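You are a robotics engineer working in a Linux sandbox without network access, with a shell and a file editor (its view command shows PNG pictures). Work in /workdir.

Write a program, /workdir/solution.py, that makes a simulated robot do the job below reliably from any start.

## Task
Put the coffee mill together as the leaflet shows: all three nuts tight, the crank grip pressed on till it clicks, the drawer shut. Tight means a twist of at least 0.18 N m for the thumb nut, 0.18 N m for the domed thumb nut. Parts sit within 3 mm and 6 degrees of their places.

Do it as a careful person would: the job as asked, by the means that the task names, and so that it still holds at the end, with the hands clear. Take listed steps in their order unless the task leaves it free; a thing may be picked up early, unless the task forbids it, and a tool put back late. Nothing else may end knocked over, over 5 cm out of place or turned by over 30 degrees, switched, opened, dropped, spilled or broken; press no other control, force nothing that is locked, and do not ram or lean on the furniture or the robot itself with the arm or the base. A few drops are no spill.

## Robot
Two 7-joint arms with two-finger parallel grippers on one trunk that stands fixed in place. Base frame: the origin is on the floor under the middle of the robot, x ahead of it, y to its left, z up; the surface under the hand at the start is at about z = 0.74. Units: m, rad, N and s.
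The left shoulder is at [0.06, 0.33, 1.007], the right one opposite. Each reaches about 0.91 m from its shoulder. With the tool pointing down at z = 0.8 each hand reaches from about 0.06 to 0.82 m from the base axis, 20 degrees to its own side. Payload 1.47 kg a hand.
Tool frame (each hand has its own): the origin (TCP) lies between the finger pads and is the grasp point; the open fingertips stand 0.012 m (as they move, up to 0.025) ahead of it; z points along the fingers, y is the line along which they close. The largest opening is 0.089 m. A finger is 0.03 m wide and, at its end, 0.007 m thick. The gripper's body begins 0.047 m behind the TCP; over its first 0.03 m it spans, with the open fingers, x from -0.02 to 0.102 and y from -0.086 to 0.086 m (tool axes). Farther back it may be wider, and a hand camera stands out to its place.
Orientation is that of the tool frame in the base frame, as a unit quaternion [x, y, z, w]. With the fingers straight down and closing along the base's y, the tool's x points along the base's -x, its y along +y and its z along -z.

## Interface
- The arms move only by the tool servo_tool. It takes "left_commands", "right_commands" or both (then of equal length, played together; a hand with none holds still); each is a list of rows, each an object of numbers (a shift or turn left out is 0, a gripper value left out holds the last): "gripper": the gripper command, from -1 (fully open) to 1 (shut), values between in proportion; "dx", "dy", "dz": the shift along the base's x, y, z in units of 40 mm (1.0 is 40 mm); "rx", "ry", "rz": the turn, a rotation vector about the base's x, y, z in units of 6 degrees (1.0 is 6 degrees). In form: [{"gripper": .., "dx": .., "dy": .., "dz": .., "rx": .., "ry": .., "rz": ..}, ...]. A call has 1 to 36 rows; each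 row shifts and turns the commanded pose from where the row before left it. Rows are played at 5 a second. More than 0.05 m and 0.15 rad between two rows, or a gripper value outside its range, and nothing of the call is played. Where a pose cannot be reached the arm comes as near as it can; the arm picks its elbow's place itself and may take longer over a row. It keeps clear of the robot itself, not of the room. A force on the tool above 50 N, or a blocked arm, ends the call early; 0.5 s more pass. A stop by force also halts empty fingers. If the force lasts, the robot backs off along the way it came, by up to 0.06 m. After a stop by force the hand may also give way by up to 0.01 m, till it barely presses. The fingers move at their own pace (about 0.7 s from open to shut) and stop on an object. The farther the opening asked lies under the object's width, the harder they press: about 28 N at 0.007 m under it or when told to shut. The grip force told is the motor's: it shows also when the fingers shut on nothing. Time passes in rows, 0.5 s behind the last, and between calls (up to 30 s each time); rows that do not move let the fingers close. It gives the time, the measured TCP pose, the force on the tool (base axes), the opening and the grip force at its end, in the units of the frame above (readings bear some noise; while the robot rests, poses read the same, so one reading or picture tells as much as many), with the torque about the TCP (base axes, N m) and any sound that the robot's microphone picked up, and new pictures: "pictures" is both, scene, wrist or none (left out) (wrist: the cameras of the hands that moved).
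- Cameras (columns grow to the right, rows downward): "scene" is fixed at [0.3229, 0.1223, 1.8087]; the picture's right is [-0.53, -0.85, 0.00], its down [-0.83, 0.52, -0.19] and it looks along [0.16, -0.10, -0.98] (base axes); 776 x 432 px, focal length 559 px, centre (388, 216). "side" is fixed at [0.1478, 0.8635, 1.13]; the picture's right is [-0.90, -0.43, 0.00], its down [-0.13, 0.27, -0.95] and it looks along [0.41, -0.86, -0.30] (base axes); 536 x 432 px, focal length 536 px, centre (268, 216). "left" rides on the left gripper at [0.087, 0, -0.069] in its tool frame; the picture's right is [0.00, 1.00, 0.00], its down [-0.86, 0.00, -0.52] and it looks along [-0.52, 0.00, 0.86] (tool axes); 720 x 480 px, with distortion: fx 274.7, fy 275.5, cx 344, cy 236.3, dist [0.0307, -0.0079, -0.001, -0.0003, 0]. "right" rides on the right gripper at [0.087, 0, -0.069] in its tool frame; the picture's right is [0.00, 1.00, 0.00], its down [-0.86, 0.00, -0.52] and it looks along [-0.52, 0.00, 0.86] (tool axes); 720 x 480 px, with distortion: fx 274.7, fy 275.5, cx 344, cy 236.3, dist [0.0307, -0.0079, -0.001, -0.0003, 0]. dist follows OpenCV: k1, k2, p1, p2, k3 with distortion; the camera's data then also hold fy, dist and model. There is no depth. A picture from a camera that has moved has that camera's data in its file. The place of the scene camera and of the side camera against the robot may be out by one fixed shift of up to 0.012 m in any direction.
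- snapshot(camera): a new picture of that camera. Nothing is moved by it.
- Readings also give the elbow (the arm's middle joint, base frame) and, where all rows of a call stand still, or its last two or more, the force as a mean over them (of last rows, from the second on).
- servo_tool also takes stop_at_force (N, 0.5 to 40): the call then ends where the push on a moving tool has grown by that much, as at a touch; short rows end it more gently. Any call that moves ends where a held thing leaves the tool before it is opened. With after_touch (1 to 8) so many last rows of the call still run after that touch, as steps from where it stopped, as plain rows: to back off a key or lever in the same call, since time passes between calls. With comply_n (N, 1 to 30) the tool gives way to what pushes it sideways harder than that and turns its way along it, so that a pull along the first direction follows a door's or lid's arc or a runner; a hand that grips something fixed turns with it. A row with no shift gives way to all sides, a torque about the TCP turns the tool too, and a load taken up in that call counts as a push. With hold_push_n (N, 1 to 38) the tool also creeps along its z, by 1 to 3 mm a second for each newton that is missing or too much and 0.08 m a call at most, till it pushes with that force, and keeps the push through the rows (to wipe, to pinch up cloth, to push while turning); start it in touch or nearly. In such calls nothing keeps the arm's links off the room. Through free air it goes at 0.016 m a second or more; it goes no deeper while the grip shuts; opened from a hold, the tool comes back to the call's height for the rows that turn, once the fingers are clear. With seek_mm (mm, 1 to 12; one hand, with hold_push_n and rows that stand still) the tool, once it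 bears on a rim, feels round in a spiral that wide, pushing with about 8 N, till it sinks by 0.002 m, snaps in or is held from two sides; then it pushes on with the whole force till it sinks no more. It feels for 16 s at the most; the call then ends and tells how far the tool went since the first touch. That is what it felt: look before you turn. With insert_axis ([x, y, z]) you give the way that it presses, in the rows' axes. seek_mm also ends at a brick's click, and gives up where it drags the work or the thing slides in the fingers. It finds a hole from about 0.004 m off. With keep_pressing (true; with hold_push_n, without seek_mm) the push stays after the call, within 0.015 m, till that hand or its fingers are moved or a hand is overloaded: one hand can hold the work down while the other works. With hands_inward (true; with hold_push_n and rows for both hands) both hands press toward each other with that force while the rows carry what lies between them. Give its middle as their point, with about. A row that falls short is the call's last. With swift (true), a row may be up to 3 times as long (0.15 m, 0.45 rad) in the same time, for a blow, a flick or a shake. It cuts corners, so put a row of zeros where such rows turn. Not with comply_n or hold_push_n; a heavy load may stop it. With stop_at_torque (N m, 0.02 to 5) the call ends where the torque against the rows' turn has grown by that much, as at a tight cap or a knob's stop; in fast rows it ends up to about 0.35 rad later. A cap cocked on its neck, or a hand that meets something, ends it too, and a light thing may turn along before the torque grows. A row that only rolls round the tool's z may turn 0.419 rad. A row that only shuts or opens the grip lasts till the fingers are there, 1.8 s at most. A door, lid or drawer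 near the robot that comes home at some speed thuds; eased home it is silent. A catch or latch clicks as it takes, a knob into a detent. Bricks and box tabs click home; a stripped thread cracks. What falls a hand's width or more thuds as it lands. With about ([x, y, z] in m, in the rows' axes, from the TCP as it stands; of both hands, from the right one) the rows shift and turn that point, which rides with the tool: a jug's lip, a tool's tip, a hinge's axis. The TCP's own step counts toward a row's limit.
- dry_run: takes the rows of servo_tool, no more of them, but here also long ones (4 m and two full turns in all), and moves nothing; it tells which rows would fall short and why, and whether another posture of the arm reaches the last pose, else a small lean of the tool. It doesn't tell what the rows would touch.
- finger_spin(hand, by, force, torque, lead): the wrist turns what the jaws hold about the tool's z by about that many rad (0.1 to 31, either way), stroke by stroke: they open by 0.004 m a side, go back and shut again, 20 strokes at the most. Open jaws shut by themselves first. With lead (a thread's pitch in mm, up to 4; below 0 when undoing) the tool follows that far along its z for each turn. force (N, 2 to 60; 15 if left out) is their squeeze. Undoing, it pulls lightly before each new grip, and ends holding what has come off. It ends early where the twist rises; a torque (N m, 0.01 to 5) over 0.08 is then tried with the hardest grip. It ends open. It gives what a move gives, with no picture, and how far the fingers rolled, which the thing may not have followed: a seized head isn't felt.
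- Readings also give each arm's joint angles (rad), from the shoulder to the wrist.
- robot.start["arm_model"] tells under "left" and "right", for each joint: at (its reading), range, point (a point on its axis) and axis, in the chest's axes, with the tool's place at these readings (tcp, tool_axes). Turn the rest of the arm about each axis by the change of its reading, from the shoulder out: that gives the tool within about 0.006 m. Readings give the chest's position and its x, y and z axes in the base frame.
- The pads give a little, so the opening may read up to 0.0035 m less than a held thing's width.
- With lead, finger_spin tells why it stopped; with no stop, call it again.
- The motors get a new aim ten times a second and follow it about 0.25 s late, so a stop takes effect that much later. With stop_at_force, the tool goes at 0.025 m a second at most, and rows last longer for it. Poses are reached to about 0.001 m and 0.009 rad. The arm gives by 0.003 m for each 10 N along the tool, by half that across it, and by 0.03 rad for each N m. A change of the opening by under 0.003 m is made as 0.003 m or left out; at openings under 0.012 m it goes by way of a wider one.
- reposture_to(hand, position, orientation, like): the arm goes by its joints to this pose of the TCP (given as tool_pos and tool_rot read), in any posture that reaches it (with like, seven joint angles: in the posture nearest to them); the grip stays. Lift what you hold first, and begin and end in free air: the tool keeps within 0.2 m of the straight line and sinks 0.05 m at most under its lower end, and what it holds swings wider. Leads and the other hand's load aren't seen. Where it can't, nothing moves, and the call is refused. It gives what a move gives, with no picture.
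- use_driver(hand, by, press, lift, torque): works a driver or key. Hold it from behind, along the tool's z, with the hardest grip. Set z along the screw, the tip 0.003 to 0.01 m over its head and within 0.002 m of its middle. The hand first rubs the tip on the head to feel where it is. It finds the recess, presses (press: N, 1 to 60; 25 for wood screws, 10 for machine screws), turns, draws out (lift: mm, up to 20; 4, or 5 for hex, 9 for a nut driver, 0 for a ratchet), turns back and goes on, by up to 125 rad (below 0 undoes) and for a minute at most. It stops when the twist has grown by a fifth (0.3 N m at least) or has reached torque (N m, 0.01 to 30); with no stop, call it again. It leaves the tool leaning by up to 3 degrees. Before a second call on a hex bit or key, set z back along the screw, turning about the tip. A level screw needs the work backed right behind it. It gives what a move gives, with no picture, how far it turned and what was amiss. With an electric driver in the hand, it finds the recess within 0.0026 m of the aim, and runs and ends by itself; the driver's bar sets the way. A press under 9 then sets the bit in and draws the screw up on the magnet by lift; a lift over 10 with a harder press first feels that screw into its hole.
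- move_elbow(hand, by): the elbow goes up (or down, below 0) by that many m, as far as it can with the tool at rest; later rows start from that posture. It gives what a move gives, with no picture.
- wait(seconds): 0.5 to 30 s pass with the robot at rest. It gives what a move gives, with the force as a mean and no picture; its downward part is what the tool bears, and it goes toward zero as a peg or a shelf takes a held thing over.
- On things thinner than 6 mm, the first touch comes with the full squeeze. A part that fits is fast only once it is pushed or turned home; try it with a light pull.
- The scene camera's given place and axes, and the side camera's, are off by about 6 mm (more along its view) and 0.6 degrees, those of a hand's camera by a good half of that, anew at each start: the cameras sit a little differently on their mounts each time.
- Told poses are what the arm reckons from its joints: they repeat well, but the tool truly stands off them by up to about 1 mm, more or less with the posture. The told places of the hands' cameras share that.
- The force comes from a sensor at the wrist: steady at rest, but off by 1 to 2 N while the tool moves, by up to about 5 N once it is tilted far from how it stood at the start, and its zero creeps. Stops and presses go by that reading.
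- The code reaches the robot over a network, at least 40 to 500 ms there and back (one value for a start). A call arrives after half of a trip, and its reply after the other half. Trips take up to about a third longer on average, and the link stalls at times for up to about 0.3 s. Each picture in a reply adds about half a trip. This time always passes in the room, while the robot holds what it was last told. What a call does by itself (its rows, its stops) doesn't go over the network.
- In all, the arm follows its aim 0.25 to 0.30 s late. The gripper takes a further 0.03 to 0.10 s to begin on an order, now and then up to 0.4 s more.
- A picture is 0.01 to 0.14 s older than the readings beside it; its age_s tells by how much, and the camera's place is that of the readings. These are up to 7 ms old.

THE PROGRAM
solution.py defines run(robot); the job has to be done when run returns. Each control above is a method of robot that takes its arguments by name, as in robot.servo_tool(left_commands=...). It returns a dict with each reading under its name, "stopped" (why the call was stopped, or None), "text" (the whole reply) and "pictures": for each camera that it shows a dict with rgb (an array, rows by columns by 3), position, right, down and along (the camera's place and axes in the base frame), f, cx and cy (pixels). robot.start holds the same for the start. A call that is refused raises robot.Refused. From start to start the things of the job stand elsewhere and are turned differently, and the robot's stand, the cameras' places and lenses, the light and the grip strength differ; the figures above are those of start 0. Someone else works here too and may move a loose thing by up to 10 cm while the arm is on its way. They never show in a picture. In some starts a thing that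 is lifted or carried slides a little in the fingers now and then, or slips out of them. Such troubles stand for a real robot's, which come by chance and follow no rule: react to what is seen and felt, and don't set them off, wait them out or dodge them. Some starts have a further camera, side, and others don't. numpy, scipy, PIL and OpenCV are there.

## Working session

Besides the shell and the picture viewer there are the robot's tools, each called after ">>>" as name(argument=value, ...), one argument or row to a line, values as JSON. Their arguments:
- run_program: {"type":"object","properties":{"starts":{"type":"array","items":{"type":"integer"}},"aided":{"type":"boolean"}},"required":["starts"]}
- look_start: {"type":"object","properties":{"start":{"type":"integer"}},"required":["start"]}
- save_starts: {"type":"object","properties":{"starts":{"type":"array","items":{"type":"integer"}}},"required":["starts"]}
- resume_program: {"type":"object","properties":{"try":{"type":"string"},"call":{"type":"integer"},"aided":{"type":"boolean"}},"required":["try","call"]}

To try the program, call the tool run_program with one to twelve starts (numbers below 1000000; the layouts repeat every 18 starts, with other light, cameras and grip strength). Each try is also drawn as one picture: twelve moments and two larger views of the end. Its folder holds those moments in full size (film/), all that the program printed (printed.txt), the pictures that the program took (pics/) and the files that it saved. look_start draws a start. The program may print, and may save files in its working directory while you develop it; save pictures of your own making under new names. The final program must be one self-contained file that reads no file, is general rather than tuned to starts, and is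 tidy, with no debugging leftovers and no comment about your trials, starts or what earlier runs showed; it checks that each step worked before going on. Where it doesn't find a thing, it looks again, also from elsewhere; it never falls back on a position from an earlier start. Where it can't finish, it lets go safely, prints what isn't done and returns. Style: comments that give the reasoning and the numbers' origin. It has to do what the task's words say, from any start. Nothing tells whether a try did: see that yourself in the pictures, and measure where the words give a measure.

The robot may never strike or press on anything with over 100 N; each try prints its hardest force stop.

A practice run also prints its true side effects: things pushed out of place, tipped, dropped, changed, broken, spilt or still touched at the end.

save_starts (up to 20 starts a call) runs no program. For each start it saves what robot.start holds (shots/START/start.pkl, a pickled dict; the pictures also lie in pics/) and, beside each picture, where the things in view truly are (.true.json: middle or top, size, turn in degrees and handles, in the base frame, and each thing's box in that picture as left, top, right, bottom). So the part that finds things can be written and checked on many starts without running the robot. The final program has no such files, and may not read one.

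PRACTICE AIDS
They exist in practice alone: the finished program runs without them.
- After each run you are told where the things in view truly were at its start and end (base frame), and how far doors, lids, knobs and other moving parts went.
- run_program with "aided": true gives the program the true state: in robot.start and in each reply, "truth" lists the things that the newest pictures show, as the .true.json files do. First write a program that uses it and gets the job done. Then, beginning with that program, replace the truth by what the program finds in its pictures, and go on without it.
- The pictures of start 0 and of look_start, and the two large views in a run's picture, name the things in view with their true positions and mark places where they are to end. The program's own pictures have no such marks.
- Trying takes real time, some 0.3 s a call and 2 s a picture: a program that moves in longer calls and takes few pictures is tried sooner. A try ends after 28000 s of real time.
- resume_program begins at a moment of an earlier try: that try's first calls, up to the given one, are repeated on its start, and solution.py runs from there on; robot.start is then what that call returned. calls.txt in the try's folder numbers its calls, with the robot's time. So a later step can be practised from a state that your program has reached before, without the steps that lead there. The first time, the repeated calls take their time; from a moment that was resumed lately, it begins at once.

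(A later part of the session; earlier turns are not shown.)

```bash
cd /workdir; ls; wc -l src/*; cat src/a_base.py src/b_shapes.py
```

```text
dev
pics
runs
shots
solution.py
src
start0
view
    91 src/a_base.py
   157 src/b_shapes.py
   281 src/c_see.py
   278 src/d_find.py
   190 src/e_arm.py
   173 src/f_plan.py
   201 src/g_bench.py
   211 src/h_handle.py
   348 src/i_job.py
  1930 total
"""Puts the coffee mill together with two arms, by sight and touch."""
import copy
import functools
import itertools
import math

import cv2
import numpy as np
from scipy import ndimage
from scipy.linalg import block_diag
from scipy.spatial.transform import Rotation

MM = 0.001
DEG = math.pi / 180
X, Y, Z = np.eye(3)
TABLE = 0.74                # height of the table top, from the task
HANDS = ("left", "right")


# ---------------------------------------------------------------- poses
# A pose is a 4 x 4 matrix that takes points of a part or a tool to the base frame.

def shift(*offset):
    pose = np.eye(4)
    pose[:3, 3] = np.hstack(offset)
    return pose


def turn(axis, angle=1.0):
    pose = np.eye(4)
    pose[:3, :3] = Rotation.from_rotvec(np.asarray(axis) * angle).as_matrix()
    return pose


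def raised(pose, height):
    return shift(0, 0, height) @ pose


def inverse(pose):
    back = np.eye(4)
    back[:3, :3] = pose[:3, :3].T
    back[:3, 3] = -pose[:3, 3] @ pose[:3, :3]
    return back


def carry(pose, points):
    return points @ pose[:3, :3].T + pose[:3, 3]


def nudged(pose, step):
    """The pose shifted by step[:3] and turned about its own origin by step[3:], in base axes."""
    return shift(pose[:3, 3] + step[:3]) @ turn(step[3:]) @ shift(-pose[:3, 3]) @ pose


def difference(pose, start):
    """The step that nudges start to pose."""
    return np.r_[pose[:3, 3] - start[:3, 3],
                 Rotation.from_matrix(pose[:3, :3] @ start[:3, :3].T).as_rotvec()]


def heading(pose):
    return math.atan2(pose[1, 0], pose[0, 0])


def lean(pose):
    return math.acos(np.clip(pose[2, 2], -1, 1))


def levelled(pose):
    """The like pose that stands flat on the table."""
    return shift(pose[:2, 3], TABLE) @ turn(Z, heading(pose))


def wrap(angle, period=2 * math.pi):
    return (angle + period / 2) % period - period / 2


def dot(a, b):
    return (a * b).sum(-1)


def norm(vectors):
    return np.linalg.norm(vectors, axis=-1)


def unit(vectors):
    return vectors / (norm(vectors)[..., None] + 1e-12)


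def grid(*axes):
    return np.stack(np.meshgrid(*axes, indexing="ij"), -1)


# ---------------------------------------------------------------- shapes

class Solid:
    """An outline swept round a rectangle, all in mm.

    The outline lists (distance outside the rectangle, height) from the bottom up; core is the
    rectangle's half size. A core of nothing gives a turned part, a distance of 0 a sharp box.
    A solid without material is a hole in the solids before it.
    """

    def __init__(self, material, outline, core=(0, 0), at=(0, 0, 0), about=(0, 0, 0)):
        self.material = material
        self.outline = np.array(outline, float) * MM
        self.core = np.array(core, float) * MM
        self.pose = shift(np.array(at) * MM) @ turn(about, DEG)

    def holds(self, points):
        local = carry(inverse(self.pose), points)
        out = np.abs(local[..., :2]) - self.core
        distance = norm(np.maximum(out, 0)) + np.minimum(out.max(-1), 0)
        return distance < np.interp(local[..., 2], *self.outline.T[::-1], left=-1, right=-1)

    def edges(self, spacing):
        """Rows of (point, tangent, face normal, next face normal).

        Creases have no normals, as they show from every side. The other rows lie on a round
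        flank, and show only where it turns away from the camera.
        """
        rows, nothing = [], np.zeros(3)
        angles = (np.arange(48) + 0.5) * 7.5 * DEG

        def outward(angle):
            return np.array([math.cos(angle), math.sin(angle), 0])

        def rim(angle, distance, height):
            way = outward(angle)
            corner = np.sign(way) * np.r_[self.core + min(distance, 0), 0]
            return corner + max(distance, 0) * way + height * Z

        def line(a, b, normals=(nothing, nothing)):
            count = max(1, round(norm(b - a) / spacing))
            if norm(b - a) > 1e-5:
                rows.extend([a + (b - a) * (k + 0.5) / count, unit(b - a), *normals] for k in range(count))

        for distance, height in self.outline:
            count = 4 * max(2, round(distance * math.pi / 2 / spacing))
            for start in np.arange(count) * 2 * math.pi / count:
                a, middle, b = start + np.array([1e-6, 0.5, 1 - 1e-6]) * 2 * math.pi / count
                line(rim(a - 1e-5, distance, height), rim(a, distance, height))
                if distance > 0:
                    rows.append([rim(middle, distance, height), outward(middle + 90 * DEG), nothing, nothing])
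        for low, high in zip(self.outline, self.outline[1:]):
            wider, rise = high - low
            if max(low[0], high[0]) <= 0:
                for angle in angles[6::12]:
                    line(rim(angle, *low), rim(angle, *high))
            elif rise > 0.3 * MM:
                for angle in angles:
                    normals = [rise * outward(angle + side * 3.75 * DEG) - wider * Z for side in (-1, 1)]
                    line(rim(angle, *low), rim(angle, *high), normals)
        rows = np.array(rows) @ self.pose[:3, :3].T
        rows[:, 0] += self.pose[:3, 3]
        return rows


class Shape:
    """A thing's geometry: its edges, a sample of its coloured surface and a grid of distances."""

    def __init__(self, cell, solids, turned=False):
        self.cell, self.turned = cell * MM, turned
        edges = np.vstack([solid.edges(1.5 * self.cell) for solid in solids])
        self.low, self.high = edges[:, 0].min(0), edges[:, 0].max(0)
        self.middle, self.radius = (self.low + self.high) / 2, norm(self.high - self.low) / 2
        self.origin = self.low - 11.5 * self.cell
        cells = grid(*(np.arange(a, b + 12 * self.cell, self.cell) for a, b in zip(self.origin, self.high)))
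        owner = np.zeros(cells.shape[:3], int)
        for number, solid in enumerate(solids, 1):
            owner[solid.holds(cells)] = number if solid.material else 0
        outside, inside = (ndimage.distance_transform_edt(mask) for mask in (owner == 0, owner > 0))
        self.distances = (np.where(owner, 0.5 - inside, outside - 0.5) * self.cell).astype(np.float32)
        slope = np.stack(np.gradient(ndimage.gaussian_filter(self.distances, 0.8)), -1)

        self.edges = edges[np.abs(self.distance(edges[:, 0])) < 1.3 * self.cell]
        self.edge_out = unit(slope[self.index(self.edges[:, 0])])
        self.surface = cells[inside == 1]
        self.flip = shift(2 * self.middle) @ turn(Y, 180 * DEG)
        skin = np.argwhere(inside == 1)
        skin = tuple(skin[np.random.default_rng(0).permutation(len(skin))[:3000]].T)
        self.skin_out = unit(slope[skin])
        self.skin = cells[skin] + self.skin_out * self.cell / 2
        self.materials = np.array([solids[number - 1].material for number in owner[skin]])

    def index(self, points):
        cells = ((points - self.origin) / self.cell + 0.5).astype(np.int32)
        return tuple(cells[..., axis].clip(0, size - 1) for axis, size in enumerate(self.distances.shape))

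    def distance(self, points):
        """How far the points lie outside the shape; under 0 inside, and no more than the grid's rim."""
        return self.distances[self.index(points)]


def rod(material, radius, bottom, top, x=0, y=0):
    return Solid(material, [(radius, bottom), (radius, top)], at=(x, y, 0))


def box(material, half_x, half_y, bottom, top, x=0, y=0):
    return Solid(material, [(0, bottom), (0, top)], (half_x, half_y), (x, y, 0))


STUD = 52.3         # mm from the mill's axis along x and y, for both studs
THROW = 85          # mm from the crank's hub to its pin
BOARD = 8           # mm, the thickness of the drying boards


def make_shapes():
    """The parts as measured in close pictures; z is up as they sit in the mill."""
    studs = [(STUD, STUD), (-STUD, -STUD)]
    return {
        "body": Shape(1.5, [
            Solid("walnut", [(4, 0), (4, 11), (2, 13)], (68.5, 68.5)),
            box("walnut", 62.5, 62.5, 13, 62.5), box(None, 45, 56.5, 13, 62.5, y=-6),
            box("walnut", 68.2, 68.2, 62.5, 86), rod(None, 26, 72, 86), rod(None, 21.3, 62.5, 72),
            box("iron", 21.3, 3.2, 64, 72), rod("iron", 11.7, 64, 72), rod(None, 5, 64, 72),
            *(rod("steel", 2.8, 86, 102, *stud) for stud in studs)]),
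        "spindle": Shape(0.8, [
            rod("steel", 4, 0, 8), Solid("steel", [(16, 8), (16, 11.5), (8, 28)]),
            rod("steel", 4.6, 28, 91), rod("steel", 4.4, 91, 107.5), rod("steel", 3, 107.5, 119.5)], True),
        "ring": Shape(0.8, [rod("ceramic", 24.8, 0, 24), rod(None, 20.3, 0, 24)], True),
        "hopper": Shape(1.2, [
            Solid("red", [(7.2, 0), (7.2, 4.7)], (57, 57)), *(rod(None, 3.5, 0, 4.7, *stud) for stud in studs),
            Solid("red", [(29.3, 4.7), (29.6, 15), (36.3, 25), (40.6, 48)]),
            Solid(None, [(24.5, 0), (26, 14), (33.3, 24), (38.6, 48)]),
            box("iron", 38, 3.8, 42, 46.5), rod("iron", 10.8, 38, 48), rod(None, 5.4, 38, 48)]),
        "nut": Shape(0.6, [rod("brass", 7.4, 0, 4.3), rod("brass", 12.5, 4.3, 15.7), rod(None, 3.3, 0, 15.7)], True),
        "bush": Shape(0.6, [rod("white", 8.8, 0, 11.7), rod(None, 5.5, 0, 11.7)], True),
        "washer": Shape(0.6, [rod("black", 19, 0, 7.8), rod(None, 5.5, 0, 7.8)], True),
        "crank": Shape(0.7, [
            rod("steel", 10.8, 0, 17.3), box("steel", 33, 5.6, 0.5, 4.7, x=43), rod("steel", 9.6, 0.5, 4.7, x=THROW),
            rod("steel", 3.3, 4.7, 19, x=THROW), rod(None, 4.4, 0, 17.3)]),
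        "dome": Shape(0.6, [
            rod("steel", 7.3, 0, 4.3), Solid("steel", [(12.4, 4.3), (12.4, 16), (8, 21.5)]),
            rod(None, 3.3, 0, 12)], True),
        "grip": Shape(0.7, [
            Solid("beech", [(9.7, 0), (9.7, 9), (15, 17), (15, 25.8), (8.7, 33.7)]), rod(None, 3.4, 0, 15)], True),
        "drawer": Shape(1.2, [
            box("beech", 43.2, 54.7, 0, 39.2, y=11.7), box(None, 40, 53.2, 2.5, 39.2, y=10.2),
            box("walnut", 50.8, 2.8, 0.5, 46, y=-45.8),
            Solid("brass", [(4.5, 0), (4.5, 8), (9, 11), (9, 18)], at=(0, -49, 24), about=(90, 0, 0))]),
        "big board": Shape(2, [
            Solid("grey", [(12, 0), (12, BOARD)], (83, 158)), rod("grey", 16, 8, 17, -55, 122),
            rod(None, 4.5, 8, 17, -55, 122), *(box("grey", 18, 3, 8, 15, -60, y) for y in (-124, -44))]),
        "small board": Shape(2, [Solid("grey", [(12, 0), (12, BOARD)], (83, 88))]),
        "leaflet": Shape(5, [
            Solid("paper", [(0, -5), (0, 0)], (210, 148.5), (0, 67, 132.5), (63, 0, 0))]),
    }
```

```bash
cd /workdir; cat src/c_see.py src/d_find.py
```

```text
# ---------------------------------------------------------------- pictures

def finger_reach(width):
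    """How far the fingertips stand ahead of the TCP: they swing on 55 mm links as they close."""
    return 0.0246 - (0.055 - math.sqrt(0.055 ** 2 - (width / 2 - 0.009) ** 2))


def finger_corners(width):
    """Corners of the convex pieces of both fingers, pad and links, in the tool frame."""
    tip, inner = finger_reach(width), width / 2
    sections = [[(0.015, 0, 0.007, 0), (0.015, 0, 0.009, -0.02), (0.015, 0, 0.012, -0.039)],
                [(0.016, 0.002, 0.014, -0.034), (0.019, 0, 0.034, -0.052), (0.019, 0, 0.04, -0.075)]]
    return [np.array([(sx * x, side * (inner + y), tip + z) for x, *ys, z in piece for y in ys for sx in (-1, 1)])
            for piece in sections for side in (-1, 1)]


def sample(image, pixels):
    """Values of the image at pixel positions (..., 2), interpolated."""
    flat = pixels.reshape(-1, 2).astype(np.float32)
    padded = np.resize(flat, (len(flat) // 1000 + 1, 1000, 2))
    values = cv2.remap(image, padded, None, cv2.INTER_LINEAR, borderMode=cv2.BORDER_REPLICATE)
    return values.reshape(-1, *image.shape[2:])[:len(flat)].reshape(pixels.shape[:-1] + image.shape[2:])


def doubled(ways):
    """Unit vectors at twice their angle, which makes opposite ways alike."""
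    return np.stack([ways[..., 0] ** 2 - ways[..., 1] ** 2, 2 * ways[..., 0] * ways[..., 1]], -1)


class Eye:
    """What is learnt of a hand's camera: how it sits off its told place, and how it tints."""

    def __init__(self):
        self.mount = np.eye(4)
        self.wood = np.ones(3, np.float32)


# The hand cameras in the tool frame, from the task: right, down, along and place.
CAMERA = shift(0.0868, 0, -0.069) @ turn(Y, -31.14 * DEG) @ turn(Z, 90 * DEG)


# Each material's usual colour and its spread, against the table's wood under the same light:
# the logarithms of brightness, of red over green and of green over blue.
COLOURS = {
    "wood": ((0.1, 0, 0), (0.7, 0.11, 0.13)), "beech": ((-0.3, 0.07, 0.07), (0.9, 0.12, 0.16)),
    "walnut": ((-1.9, 0.18, -0.1), (0.6, 0.2, 0.3)), "red": ((-1.7, 1.45, -0.43), (0.9, 0.4, 0.3)),
    "brass": ((-1.0, 0.07, 1.25), (1.0, 0.25, 0.45)), "steel": ((-0.1, -0.4, -0.66), (0.9, 0.2, 0.24)),
    "iron": ((-2.3, -0.3, -0.62), (0.9, 0.25, 0.25)), "black": ((-1.7, -0.41, -0.7), (0.55, 0.16, 0.18)),
    "ceramic": ((0.4, -0.38, -0.56), (0.8, 0.11, 0.12)), "white": ((0.6, -0.42, -0.63), (0.8, 0.11, 0.12)),
    "grey": ((0.05, -0.5, -0.78), (0.6, 0.13, 0.13)), "paper": ((0.95, -0.41, -0.63), (0.5, 0.11, 0.11)),
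}


class View:
    """One picture of a hand's camera, without distortion and in linear light."""

    def __init__(self, picture, eye, width):
        self.eye, self.width = eye, width
        self.told = shift(picture["position"])
        self.told[:3, :3] = Rotation.from_matrix(
            np.column_stack([picture[axis] for axis in ("right", "down", "along")])).as_matrix()
        self.focal = np.array([picture["f"], picture.get("fy", picture["f"])])
        self.centre = np.array([picture["cx"], picture["cy"]])
        self.size = np.array(picture["rgb"].shape[1::-1])
        lens = np.array([[self.focal[0], 0, self.centre[0]], [0, self.focal[1], self.centre[1]], [0, 0, 1]])
        source = cv2.initUndistortRectifyMap(lens, np.array(picture.get("dist", np.zeros(5)), float), None, lens,
                                             tuple(self.size.tolist()), cv2.CV_32FC2)[0]
        linear = (picture["rgb"].astype(np.float32) / 255) ** 2.2
        self.light = cv2.GaussianBlur(cv2.remap(linear, source, None, cv2.INTER_CUBIC), (0, 0), 0.6).clip(0)
        self.outside = ((source < 3) | (source > self.size - 4)).any(-1)
        self.outside[-int(0.1 * self.size[1]):] = True      # the palm fills the lowest tenth
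        fingers = np.zeros(self.outside.shape, np.uint8)
        for corners in finger_corners(width):
            seen = carry(inverse(CAMERA @ eye.mount), corners)
            cv2.fillConvexPoly(fingers, cv2.convexHull(self.pixels(seen).astype(np.int32)), 1)
        self.fingers = cv2.dilate(fingers, np.ones((15, 15))) > 0

    @property
    def pose(self):
        return self.told @ self.eye.mount

    def from_tool(self):
        """The same picture in the tool's frame, where a held part stands still."""
        view = copy.copy(self)
        view.told = CAMERA
        return view

    def pixels(self, seen):
        return seen[..., :2] / np.maximum(seen[..., 2:], 0.01) * self.focal + self.centre

    def project(self, points):
        return self.pixels(carry(inverse(self.pose), points))

    def scale(self, points):
        """Pixels for each mm at the points."""
        return self.focal[0] * MM / np.maximum(norm(points - self.pose[:3, 3]), 0.08)

    def motion(self, points):
        """Pixels moved for each metre that the points move: (n, 2, 3)."""
        seen, axes = carry(inverse(self.pose), points), self.pose[:3, :3].T
        return (axes[:2] - (seen[:, :2] / seen[:, 2:])[..., None] * axes[2]) * (self.focal / seen[:, 2:])[..., None]

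    def shows(self, points):
        """Which points lie in the picture and aren't behind the gripper."""
        seen = carry(inverse(self.pose), points)
        column, row = np.moveaxis(np.clip(self.pixels(seen), 0, self.size - 1).astype(int), -1, 0)
        between_pads = np.abs(carry(CAMERA @ self.eye.mount, seen)[..., 1]) < self.width / 2 - 1.5 * MM
        return (seen[..., 2] > 0.04) & ~self.outside[row, column] & (between_pads | ~self.fingers[row, column])

    @functools.lru_cache(14)
    def field(self, blur):
        """Edge directions as doubled angles, so that both polarities add up; length 0 to 1."""
        tone = cv2.log(self.light / self.eye.wood + 0.05)
        gx, gy = (cv2.Sobel(tone, -1, *order, scale=1 / 8) for order in ((1, 0), (0, 1)))
        xx, yy, xy = (cv2.transform(a * b, np.full((1, 3), 1 / 3)) for a, b in ((gx, gx), (gy, gy), (gx, gy)))
        field = np.dstack([xx - yy, 2 * xy]) / (xx + yy + 0.06 ** 2)[..., None]     # 6 % a pixel is half an edge
        field[self.outside] = 0
        return cv2.GaussianBlur(field, (0, 0), blur)

    @functools.lru_cache(8)
    def rings(self, radius):
        """How well the edges round each pixel run in a ring of about that many pixels."""
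        span = np.arange(-int(1.6 * radius), int(1.6 * radius) + 1)
        way = grid(span, span)[..., ::-1]
        ring = np.exp(-0.5 * ((norm(way) / radius - 1.05) / 0.2) ** 2)
        kernel = doubled(unit(way)) * ring[..., None] / ring.sum()
        return sum(cv2.filter2D(self.field(0.7)[..., k], -1, kernel[..., k]) for k in (0, 1))

    @functools.lru_cache(20)
    def likeness(self, material):
        """How much each pixel looks like the material, from 0 to 1."""
        mixes = np.array([[1 / 3, 1 / 3, 1 / 3], [1, -1, 0], [0, 1, -1]])
        usual, spread = np.array(COLOURS[material])
        off = cv2.transform(cv2.log(self.light / self.eye.wood + 0.02), np.c_[mixes, -usual] / spread[:, None])
        return 1 / (1 + cv2.transform(off ** 2, np.full((1, 3), 1 / 6)) ** 2)


class Thing:
    """A part or a piece of the surroundings, with the pose where it was last seen."""

    def __init__(self, kind, shape, pose):
        self.kind, self.shape, self.pose = kind, shape, pose
        self.riders = []        # the parts that are mounted on it

    def move(self, pose):
        for rider in self.riders:
            rider.pose = pose @ inverse(self.pose) @ rider.pose
        self.pose = pose

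    def at(self, pose):
        twin = Thing(self.kind, self.shape, self.pose)
        twin.riders = [rider.at(rider.pose) for rider in self.riders]
        twin.move(pose)
        return twin

    @property
    def parts(self):
        return [self, *self.riders]

    @property
    def middle(self):
        return carry(self.pose, self.shape.middle)

    @property
    def skin(self):
        return carry(self.pose, self.shape.skin)

    def distance(self, points):
        return self.shape.distance(carry(inverse(self.pose), points))


RAY_STEPS = np.cumsum(np.linspace(1.5, 7, 48)) * MM      # fine near the point, 0.2 m in all


def in_sight(view, thing, points, outward, others):
    """Which points of the thing's surface the camera sees."""
    start = points + outward * thing.shape.cell
    ray = unit(view.pose[:3, 3] - start)
    clear = view.shows(points)
    for other in {thing, *others}:
        towards = other.middle - start
        along = (towards * ray).sum(-1)
        near = clear & (norm(towards - along.clip(0, RAY_STEPS[-1])[:, None] * ray) < other.shape.radius)
        if near.any():
            steps = RAY_STEPS[RAY_STEPS < along[near].max() + other.shape.radius]
            passed = start[near, None] + ray[near, None] * steps[:, None]
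            clear[near] = (other.distance(passed) > 0).all(-1)
    return clear


def visible_edges(view, thing, others=(), pitch=2.5):
    """Points on the edges that the camera sees, some pixels apart, and the edges' normals in the picture."""
    point, tangent, first, second = thing.shape.edges.transpose(1, 0, 2)
    ray = carry(inverse(thing.pose), view.pose[:3, 3]) - point
    chosen = np.flatnonzero((first * ray).sum(-1) * (second * ray).sum(-1) <= 0)
    share = 2 * thing.shape.cell * view.focal[0] / norm(ray[chosen]) / pitch
    chosen = chosen[np.arange(len(chosen)) * 0.618034 % 1 < share]      # the golden ratio thins evenly
    axes = thing.pose[:3, :3].T
    points = carry(thing.pose, point[chosen])
    clear = np.flatnonzero(in_sight(view, thing, points, thing.shape.edge_out[chosen] @ axes, others))
    # Edges that fall together in the picture count once.
    clear = clear[np.unique(np.rint(view.project(points[clear]) / pitch) @ (1, 1000), return_index=True)[1]]
    along = unit(np.einsum("nij,nj->ni", view.motion(points[clear]), tangent[chosen[clear]] @ axes))
    return points[clear], along[:, ::-1] * (-1, 1)


def visible_skin(view, thing, others=(), most=200):
    """Points on the faces that the camera sees, and their materials."""
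    points = carry(thing.pose, thing.shape.skin[:most])
    outward = thing.shape.skin_out[:most] @ thing.pose[:3, :3].T
    facing = np.flatnonzero((outward * unit(view.pose[:3, 3] - points)).sum(-1) > 0.3)
    chosen = facing[in_sight(view, thing, points[facing], outward[facing], others)]
    return points[chosen], thing.shape.materials[chosen]


def edges_across(view, points, normals, half):
    """The picture's edges along each point's normal: how many pixels off, and how clear (0 to 1)."""
    steps = np.arange(-half - 1, half + 2)
    strip = view.project(points)[:, None] + steps[:, None] * normals[:, None]
    aside = normals[:, None, ::-1] * (-1, 1)
    left, right = (sample(view.light, strip + side * aside) / view.eye.wood for side in (-1, 1))
    level = ndimage.uniform_filter1d((left + right).mean(-1) / 2, 7, axis=1, mode="nearest") + 0.05
    slope = np.sqrt((np.gradient((left + right) / 2, axis=1) ** 2).mean(-1))
    contrast = (slope ** 2 - (((right - left) / 2) ** 2).mean(-1)).clip(0) / level ** 2
    before, here, after = slope[:, :-2], slope[:, 1:-1], slope[:, 2:]
    peak = (here >= before) & (here > after)
    offsets = steps[1:-1] + peak * (after - before) / (2 * (2 * here - before - after).clip(1e-9))
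    return offsets, peak * (contrast / (contrast + 0.06 ** 2))[:, 1:-1]


def doubt(place, angle):
    """The information of a pose that is known to so many mm and degrees."""
    return np.diag(1 / np.r_[np.ones(3) * place * MM, np.ones(3) * angle * DEG] ** 2)


def fit(things, views, others=(), spreads=(2.5, 1), prior=doubt(5, 10), eyes=()):
    """Moves the things, and the given eyes on their mounts, till the edges lie on those in the views.

    In each round every point is drawn to the picture's edges near it, within a spread (mm) that narrows
    to under a pixel. Each view may be off by half a millimetre, as the arm's told pose is. Gives the
    evidence: how much of the pictures' edges is explained, less a charge for edges that don't show.
    """
    starts, mounts = [thing.pose for thing in things], [eye.mount for eye in eyes]
    count = 6 * (len(things) + len(eyes))
    step = np.zeros(count + 2 * len(views))
    known = block_diag(*[prior] * len(things), *[doubt(5, 0.5)] * len(eyes), np.eye(2 * len(views)) / (0.5 * MM) ** 2)
    for spread in spreads:
        half = int(2 * spread * max(view.scale(thing.middle) for view in views for thing in things)) + 3
        found = []
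        for (k, thing), (j, view) in itertools.product(enumerate(things), enumerate(views)):
            points, normals = map(np.vstack, zip(*(visible_edges(view, part, (*thing.parts, *others))
                                                   for part in thing.parts)))
            if len(points) < 5:
                continue
            push = np.einsum("ni,nij->nj", normals, view.motion(points))
            rows, axes = np.zeros((len(points), len(step))), view.told[:3, :3]
            rows[:, 6 * k:6 * k + 6] = np.hstack([push, np.cross(points - thing.pose[:3, 3], push)])
            rows[:, count + 2 * j:count + 2 * j + 2] = push @ axes[:, :2]
            if view.eye in eyes:
                first = 6 * (len(things) + eyes.index(view.eye))
                rows[:, first:first + 6] = -np.hstack([push @ axes, np.cross(points - view.pose[:3, 3], push) @ axes])
            found.append((rows, *edges_across(view, points, normals, half), spread * view.scale(points)[:, None]))
        if not found:
            return 0
        rows, offsets, clarity, widest = map(np.vstack, zip(*found))
        moved = np.hstack([difference(thing.pose, start) for thing, start in zip(things, starts)]
                          + [difference(eye.mount, mount) for eye, mount in zip(eyes, mounts)] + [0, 0] * len(views))
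        step[:count] = 0
        for width in np.geomspace(np.maximum(widest, 1), 0.8, 14):
            merit = clarity * np.exp(-0.5 * ((offsets - (rows @ step)[:, None]) / width) ** 2)
            # 0.3 stands for "no edge here"; neighbouring points share their errors, so each counts a third.
            shares = merit / (merit.sum(1, keepdims=True) + 0.3) / 3
            step = np.linalg.solve(rows.T @ (rows * shares.sum(1)[:, None]) + known,
                                   rows.T @ (shares * offsets).sum(1) - known @ moved)
        for thing, change in zip(things, step[:count].reshape(-1, 6)):
            thing.move(nudged(thing.pose, change))
        for eye, change in zip(eyes, step[:count].reshape(-1, 6)[len(things):]):
            eye.mount = nudged(eye.mount, change)
    return (merit.max(1) - 0.35).sum()


# ---------------------------------------------------------------- finding things

def agreement(thing, views, others, blur, offsets):
    """How the thing agrees with the views at each of some shifts of it.

    Gives the summed agreement of the edge directions (-1 to 1 each, 0 by chance), their number,
    and a factor for the colours that goes down to a fifth where they are all wrong.
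    """
    def looked_up(view, image, points):
        seen = carry(inverse(view.pose), points).T.astype(np.float32)[:, :, None] \
            + (offsets @ view.pose[:3, :3]).T.astype(np.float32)[:, None]
        depth = seen[2].clip(0.01)
        columns, rows = (seen[k] / depth * float(view.focal[k]) + float(view.centre[k]) for k in (0, 1))
        return cv2.remap(image, columns, rows, cv2.INTER_LINEAR, borderMode=cv2.BORDER_REPLICATE)

    edges, colours, edge_count, colour_count = np.zeros(len(offsets)), np.zeros(len(offsets)), 0, 0
    others = (*others, *thing.parts)
    for view, part in itertools.product(views, thing.parts):
        pixels = round(blur * view.scale(thing.middle)) or 0.7
        points, normals = visible_edges(view, part, others, max(2.5, 2 * pixels))
        if len(points) < 5:
            continue
        edges += np.einsum("npk,nk->p", looked_up(view, view.field(pixels), points), doubled(normals))
        edge_count += len(points)
        points, materials = visible_skin(view, part, others)
        for material in set(materials):
            colours += looked_up(view, view.likeness(material), points[materials == material]).sum(0)
        colour_count += len(points)
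    return edges, edge_count, 0.2 + 0.8 * colours / (colour_count + 1)


def match(thing, views, others):
    """How sure it is that the thing is there: over 0.3 as a rule if it is, under 0.25 if not."""
    edges, count, colour = agreement(thing, views, others, 0, np.zeros((1, 3)))
    return edges[0] / (count + 25) * colour[0]      # the 25 keeps a few lucky points from scoring well


def steadiness(thing, others):
    """1 for a thing that rests, down to a half for one that would float, sink in or topple."""
    points = thing.skin
    gaps = np.min([points[:, 2] - TABLE] + [other.distance(points) + (other.distance(points) > 5 * MM)
                                           for other in others], 0)
    gap = np.percentile(gaps, 0.3)
    touching = points[gaps < max(gap, 0) + 1.5 * MM, :2] / MM
    overhang = -cv2.pointPolygonTest(cv2.convexHull(touching.astype(np.float32)), tuple(points[:, :2].mean(0) / MM), True)
    return 0.5 + 0.5 / (1 + (gap / (3 * MM)) ** 2 + (max(overhang, 0) / 5) ** 2)


def headings(step):
    return [turn(Z, angle * DEG) for angle in np.arange(0, 360, step)]


def postures(kind):
    """The ways in which a thing may rest: flat, propped on an edge, on its side or upside down."""
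    def leaning(angle, step):
        return [around @ turn(Y, angle * DEG) for around in headings(step)]

    if kind == "spindle":       # lying, it rests on its cone and its tip
        return [np.eye(4)] + leaning(93, 6) + leaning(98, 6)
    if kind in ("ring", "washer", "bush"):
        return [np.eye(4)] + leaning(20, 60) + leaning(50, 40) + leaning(90, 20)[:9]
    if kind in ("nut", "dome", "grip"):
        return leaning(0, 360) + leaning(25, 60) + leaning(55, 36) + leaning(90, 22.5) + leaning(130, 45) \
            + leaning(180, 360)
    if kind == "crank":
        slants = [np.eye(4)] + [turn(axis, side * DEG) for axis in (25 * X, 9 * Y) for side in (-1, 1)]
        return [around @ slant for around in headings(6) for slant in slants]
    if kind == "leaflet":       # it faces the robot
        return [turn(Z, angle * DEG) for angle in range(-130, -49, 4)]
    return headings(6)[:30 if kind in ("hopper", "small board") else 60]


# For each kind a patch that tells it: material, middle and radius (mm). But for the boards and
# the leaflet the patch has a roundish outline from whichever side it is seen.
MARKS = {
    "body": ("walnut", (0, 0, 86), 26), "hopper": ("red", (0, 0, 48), 39), "drawer": ("beech", (0, 10, 36), 46),
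    "spindle": ("steel", (0, 0, 13), 15), "crank": ("steel", (0, 0, 14), 11), "ring": ("ceramic", (0, 0, 18), 23),
    "washer": ("black", (0, 0, 5), 19), "grip": ("beech", (0, 0, 20), 15), "dome": ("steel", (0, 0, 12), 12),
    "nut": ("brass", (0, 0, 11), 12.5), "bush": ("white", (0, 0, 7), 9),
    "big board": ("grey", (0, 0, 8), 130), "small board": ("grey", (0, 0, 8), 95),
    "leaflet": ("paper", (0, 170, 70), 130),
}
MAP_CELL = 3 * MM
MAP = grid(np.arange(0.22, 1.05, MAP_CELL), np.arange(-0.65, 0.8, MAP_CELL), [TABLE])[:, :, 0]


def from_above(view, height, hiding):
    """The pixels of the map's places at a height, and which of them the view shows past the hiding things."""
    hidden = np.zeros(view.outside.shape, np.uint8)
    for thing in hiding:
        cv2.fillConvexPoly(hidden, cv2.convexHull(view.project(thing.skin).astype(np.int32)), 1)
    pixels = view.project(MAP + height * Z)
    return pixels, view.shows(MAP + height * Z) & (sample(hidden, pixels) == 0)


def roundness(view, points, radius):
    """How well the edges round each point run in a ring of that radius."""
    sizes = radius * view.focal[0] / carry(inverse(view.pose), points)[:, 2].clip(0.08, 0.8)
    steps = np.rint(np.log(sizes) / math.log(1.25)).astype(int)
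    result = np.zeros(len(points))
    for step in np.unique(steps):
        result[steps == step] = sample(view.rings(1.25 ** step), view.project(points[steps == step]))
    return result


def likely_places(kind, views, known, count, region, floor):
    """The places in a region of the map, at the floor's height, where most views show the kind's patch."""
    material, mark, radius = MARKS[kind]
    hiding = [thing for thing in known if "board" not in thing.kind or "board" in kind]
    heights = floor - TABLE + mark[2] * MM + np.array([0, 8] if radius < 50 else [0]) * MM      # also on a board
    colour, ring, seen = np.zeros((3, len(heights), *MAP.shape[:2]))
    for view, (k, height) in itertools.product(views, enumerate(heights)):
        pixels, shown = from_above(view, height, hiding)
        colour[k] += sample(view.likeness(material), pixels) * shown
        ring[k, shown] += roundness(view, MAP[shown] + height * Z, radius * MM) if radius < 50 else 1
        seen[k] += shown
    blur = 0.6 * radius * MM / MAP_CELL
    heat = (ndimage.gaussian_filter(region * colour / (seen + 1), (0, blur, blur)) * ring / (seen + 1)).max(0)
    peaks = np.argwhere((heat == ndimage.maximum_filter(heat, int(radius / 2.5) + 3)) & (heat > 0.1 * heat.max()))
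    return MAP[tuple(peaks[np.argsort(-heat[tuple(peaks.T)])[:count]].T)] + (floor - TABLE) * Z


def wood_colour(views):
    """The colour of the table: it is what most of the yellower pixels on the map show."""
    points = MAP[::2, ::2].reshape(-1, 3)
    colours = np.vstack([sample(view.light, view.project(points[view.shows(points)])) for view in views]) + 1e-3
    yellow = np.log(colours[:, 1] / colours[:, 2])
    return np.median(colours[yellow > np.percentile(yellow, (10, 90)).mean()], 0)


def table_maps(views):
    """Which places of the map show bare wood, and which lie on the table at all."""
    wood, seen = np.zeros((2, *MAP.shape[:2]))
    for view in views:
        pixels, shown = from_above(view, 0, [])
        wood += sample(view.likeness("wood"), pixels) * shown
        seen += shown
    bare = ndimage.binary_opening(ndimage.median_filter(wood / (seen + 0.3), 5) > 0.35, iterations=4)
    patches, _ = ndimage.label(bare)
    large = bare & (np.bincount(patches.ravel())[patches] > 1000)
    if not large.any():
        raise Trouble("the table doesn't show")
    top = cv2.fillConvexPoly(np.zeros(bare.shape, np.uint8), cv2.convexHull(np.argwhere(large.T).astype(np.int32)), 1)
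    return bare, top > 0


def overlaps(thing, others):
    """Whether the thing would reach into another one, by more than a fit may be off."""
    inner = carry(thing.pose, thing.shape.skin[:500] - 2 * MM * thing.shape.skin_out[:500])
    return any((other.distance(inner) < -1 * MM).mean() > 0.06 for other in others)


def twins(thing):
    """The thing's pose, and the one that is most easily taken for it."""
    if thing.kind in ("spindle", "nut", "dome", "grip"):
        return [thing.pose, thing.pose @ thing.shape.flip]
    return [thing.pose, thing.pose @ shift(THROW * MM, 0, 0) @ turn(Z, 180 * DEG)][:2 if thing.kind == "crank" else 1]


def footing(thing):
    """The place under the thing's patch, low enough that the thing is still tried at its own height."""
    mark = carry(thing.pose, np.array(MARKS[thing.kind][1]) * MM)
    return np.r_[mark[:2], max(TABLE, thing.skin[:, 2].min() - 8 * MM)]


def shifts(reach, step, levels=(0,)):
    span = np.arange(-reach, reach + 1, step)
    return grid(span, span, levels).reshape(-1, 3) * MM


def rested(thing):
    """The thing's pose without the small errors that resting on the table or on a board rules out."""
    pose, slant = thing.pose, np.cross(thing.pose[:3, 2], Z) * np.sign(thing.pose[2, 2])
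    if norm(slant) * thing.shape.radius < 1.5 * MM and abs(pose[2, 2]) > 0.5:
        pose = shift(thing.middle) @ turn(slant) @ shift(-thing.middle) @ pose
    lift = min(TABLE + np.array([0, BOARD * MM]) - thing.at(pose).skin[:, 2].min(), key=abs)
    return raised(pose, lift * (abs(lift) < 3 * MM))


def best_shift(thing, views, known, blur, offsets):
    """The thing at the one of the shifts that agrees best with the views, after its score."""
    edges, count, colour = agreement(thing, views, known, blur, offsets)
    scores = (edges - 0.04 * count) * colour
    return scores.max(), thing.at(shift(offsets[scores.argmax()]) @ thing.pose)


def best_first(pairs):
    return sorted(pairs, key=lambda pair: -pair[0])


def search(thing, place, views, known, tries=4, hunches=()):
    """How well the thing matches in its best pose near a place that it may rest on, and the thing there."""
    _, mark, radius = MARKS[thing.kind]
    # reach and step of the shifts (mm), heights that it may rest on, blur to bridge the steps
    reach, step, levels, blur = (150, 10, [0], 6) if radius > 50 else (28, 4, [0, 8], 2.2) if radius > 25 \
        else (9, 3, [0, 4, 8, 15], 1.3)
    offsets = shifts(reach, step, levels)
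    shown = [view.shows(place + mark[2] * MM * Z + offsets).mean() for view in views]
    ranks = np.argsort([-share / norm(view.pose[:3, 3] - place) for share, view in zip(shown, views)])
    views = [views[k] for k in ranks[:8 if radius > 50 else 5] if shown[k] > 0.1]
    if not views:
        return 0, thing
    known = [other for other in known if norm(other.middle - place) < other.shape.radius + 0.15 + reach * MM]
    guesses = []
    for posture in postures(thing.kind):
        centre, lowest = carry(posture, np.array(mark) * MM), carry(posture, thing.shape.skin)[:, 2].min()
        pose = shift(place - (centre[0], centre[1], lowest)) @ posture
        guesses.append(best_shift(thing.at(pose), views[:6 if radius > 50 else 4], known, blur, offsets))
    fitted = []
    for level in [guess for _, guess in best_first(guesses)[:tries]] + [thing.at(pose) for pose in hunches]:
        fitted.append((fit([level], views, known, (2 * blur, blur, 0.7), doubt((step, step, 1), (0.3, 0.3, 15))), level))
        if radius < 50 and thing.kind != "body":
            free = thing.at(level.pose)
            fitted.append((0.93 * fit([free], views, known, (1.5, 0.7), doubt(5, 15)), free))
    fitted = best_first((max(evidence, 1) * steadiness(guess, known), guess) for evidence, guess in fitted
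                        if not overlaps(guess, known))
    return (match(fitted[0][1], views, known), fitted[0][1]) if fitted else (0, thing)


SURE, LIKELY, FAINT = 0.42, 0.27, 0.14      # matches: no need to go on, enough from close by, worth a closer look


def seek(thing, views, known, region, floor=TABLE):
    """The thing at its likeliest places in a region of the map, each after its match, best first."""
    found = [(0, thing)]
    for place in likely_places(thing.kind, views, known, 12 if MARKS[thing.kind][2] < 25 else 3, region, floor):
        found.append(search(thing, place, views, known))
        if found[-1][0] > SURE:
            break
    return best_first(found)


LEVEL = doubt((5, 5, 0.2), (0.05, 0.05, 4))     # what is known beforehand of a thing that stands on the table


def trace(thing, views, known):
    """Like search, for a thing that stands level and has at most been pushed by 0.12 m and turned a little."""
    guesses = [best_shift(thing.at(thing.pose @ turn(Z, angle * DEG)), views, known, 4, shifts(120, 6))
               for angle in range(-40, 41, 5)]
    fitted = best_first((fit([guess], views, known, (6, 3, 1), LEVEL), guess) for _, guess in best_first(guesses)[:4])
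    return match(fitted[0][1], views, known), fitted[0][1]


def openness(body, views, known):
    """How much the body's front looks like the drawer's slot: it has edges, and is darker than the wall beside it."""
    edges, count, _ = agreement(body, views, known, 0, np.zeros((1, 3)))
    slot, wall = (carry(body.pose, grid(xs, [-62.5], range(16, 50, 3)).reshape(-1, 3) * MM)
                  for xs in (range(-38, 39, 4), (-58, -54, -50, 50, 54, 58)))
    front = max(views, key=lambda view: -unit(carry(inverse(body.pose), view.pose[:3, 3]))[1])
    slot, wall = (np.median(sample(front.light, front.project(points)).sum(-1)) + 1e-3 for points in (slot, wall))
    return math.log(wall / slot) + 0.04 * (edges[0] - 0.15 * count)


def fit_held(part, taken, last, view):
    """How a held part sits in the fingers, from a picture of their own camera: its match, and the grasp.

    One picture tells little about distance, so the grasp as it was taken counts most, then the
    one seen last, then those into which the part may have slid since.
    """
    views, pads = [view.from_tool()], (finger_reach(view.width) - 6 * MM) * Z
    down = -view.told[2, :3] @ inverse(CAMERA)[:3, :3]
    # The pads centre the part and square it up; it can only slide between them, and swing about their line.
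    lever = np.eye(6)
    lever[:3, 3:] = np.cross(pads - inverse(last)[:3, 3], np.eye(3))
    prior = lever.T @ doubt((1, 0.7, 1), (1, 2.5, 2.5)) @ lever
    starts = [(1, inverse(taken))] + [
        (0.85, shift(pads + slide * MM * down * (1, 0, 1)) @ turn(Y, swing_by * DEG) @ shift(-pads) @ inverse(last))
        for slide, swing_by in [(0, 0), (3, 0), (7, 0), (-4, 0), (0, 8), (0, -8), (0, 18), (0, -18)]]
    fitted = []
    for weight, start in starts:
        guess = part.at(start)
        evidence = max(fit([guess], views, (), (2.5, 1.2, 0.7), prior), 1)
        moved = norm(guess.skin - part.at(start).skin).mean()
        fitted.append((weight * evidence / (1 + (moved / (3 * MM)) ** 2), guess))
    best = best_first(fitted)[0][1]
    return match(best, views, ()), inverse(best.pose)
```

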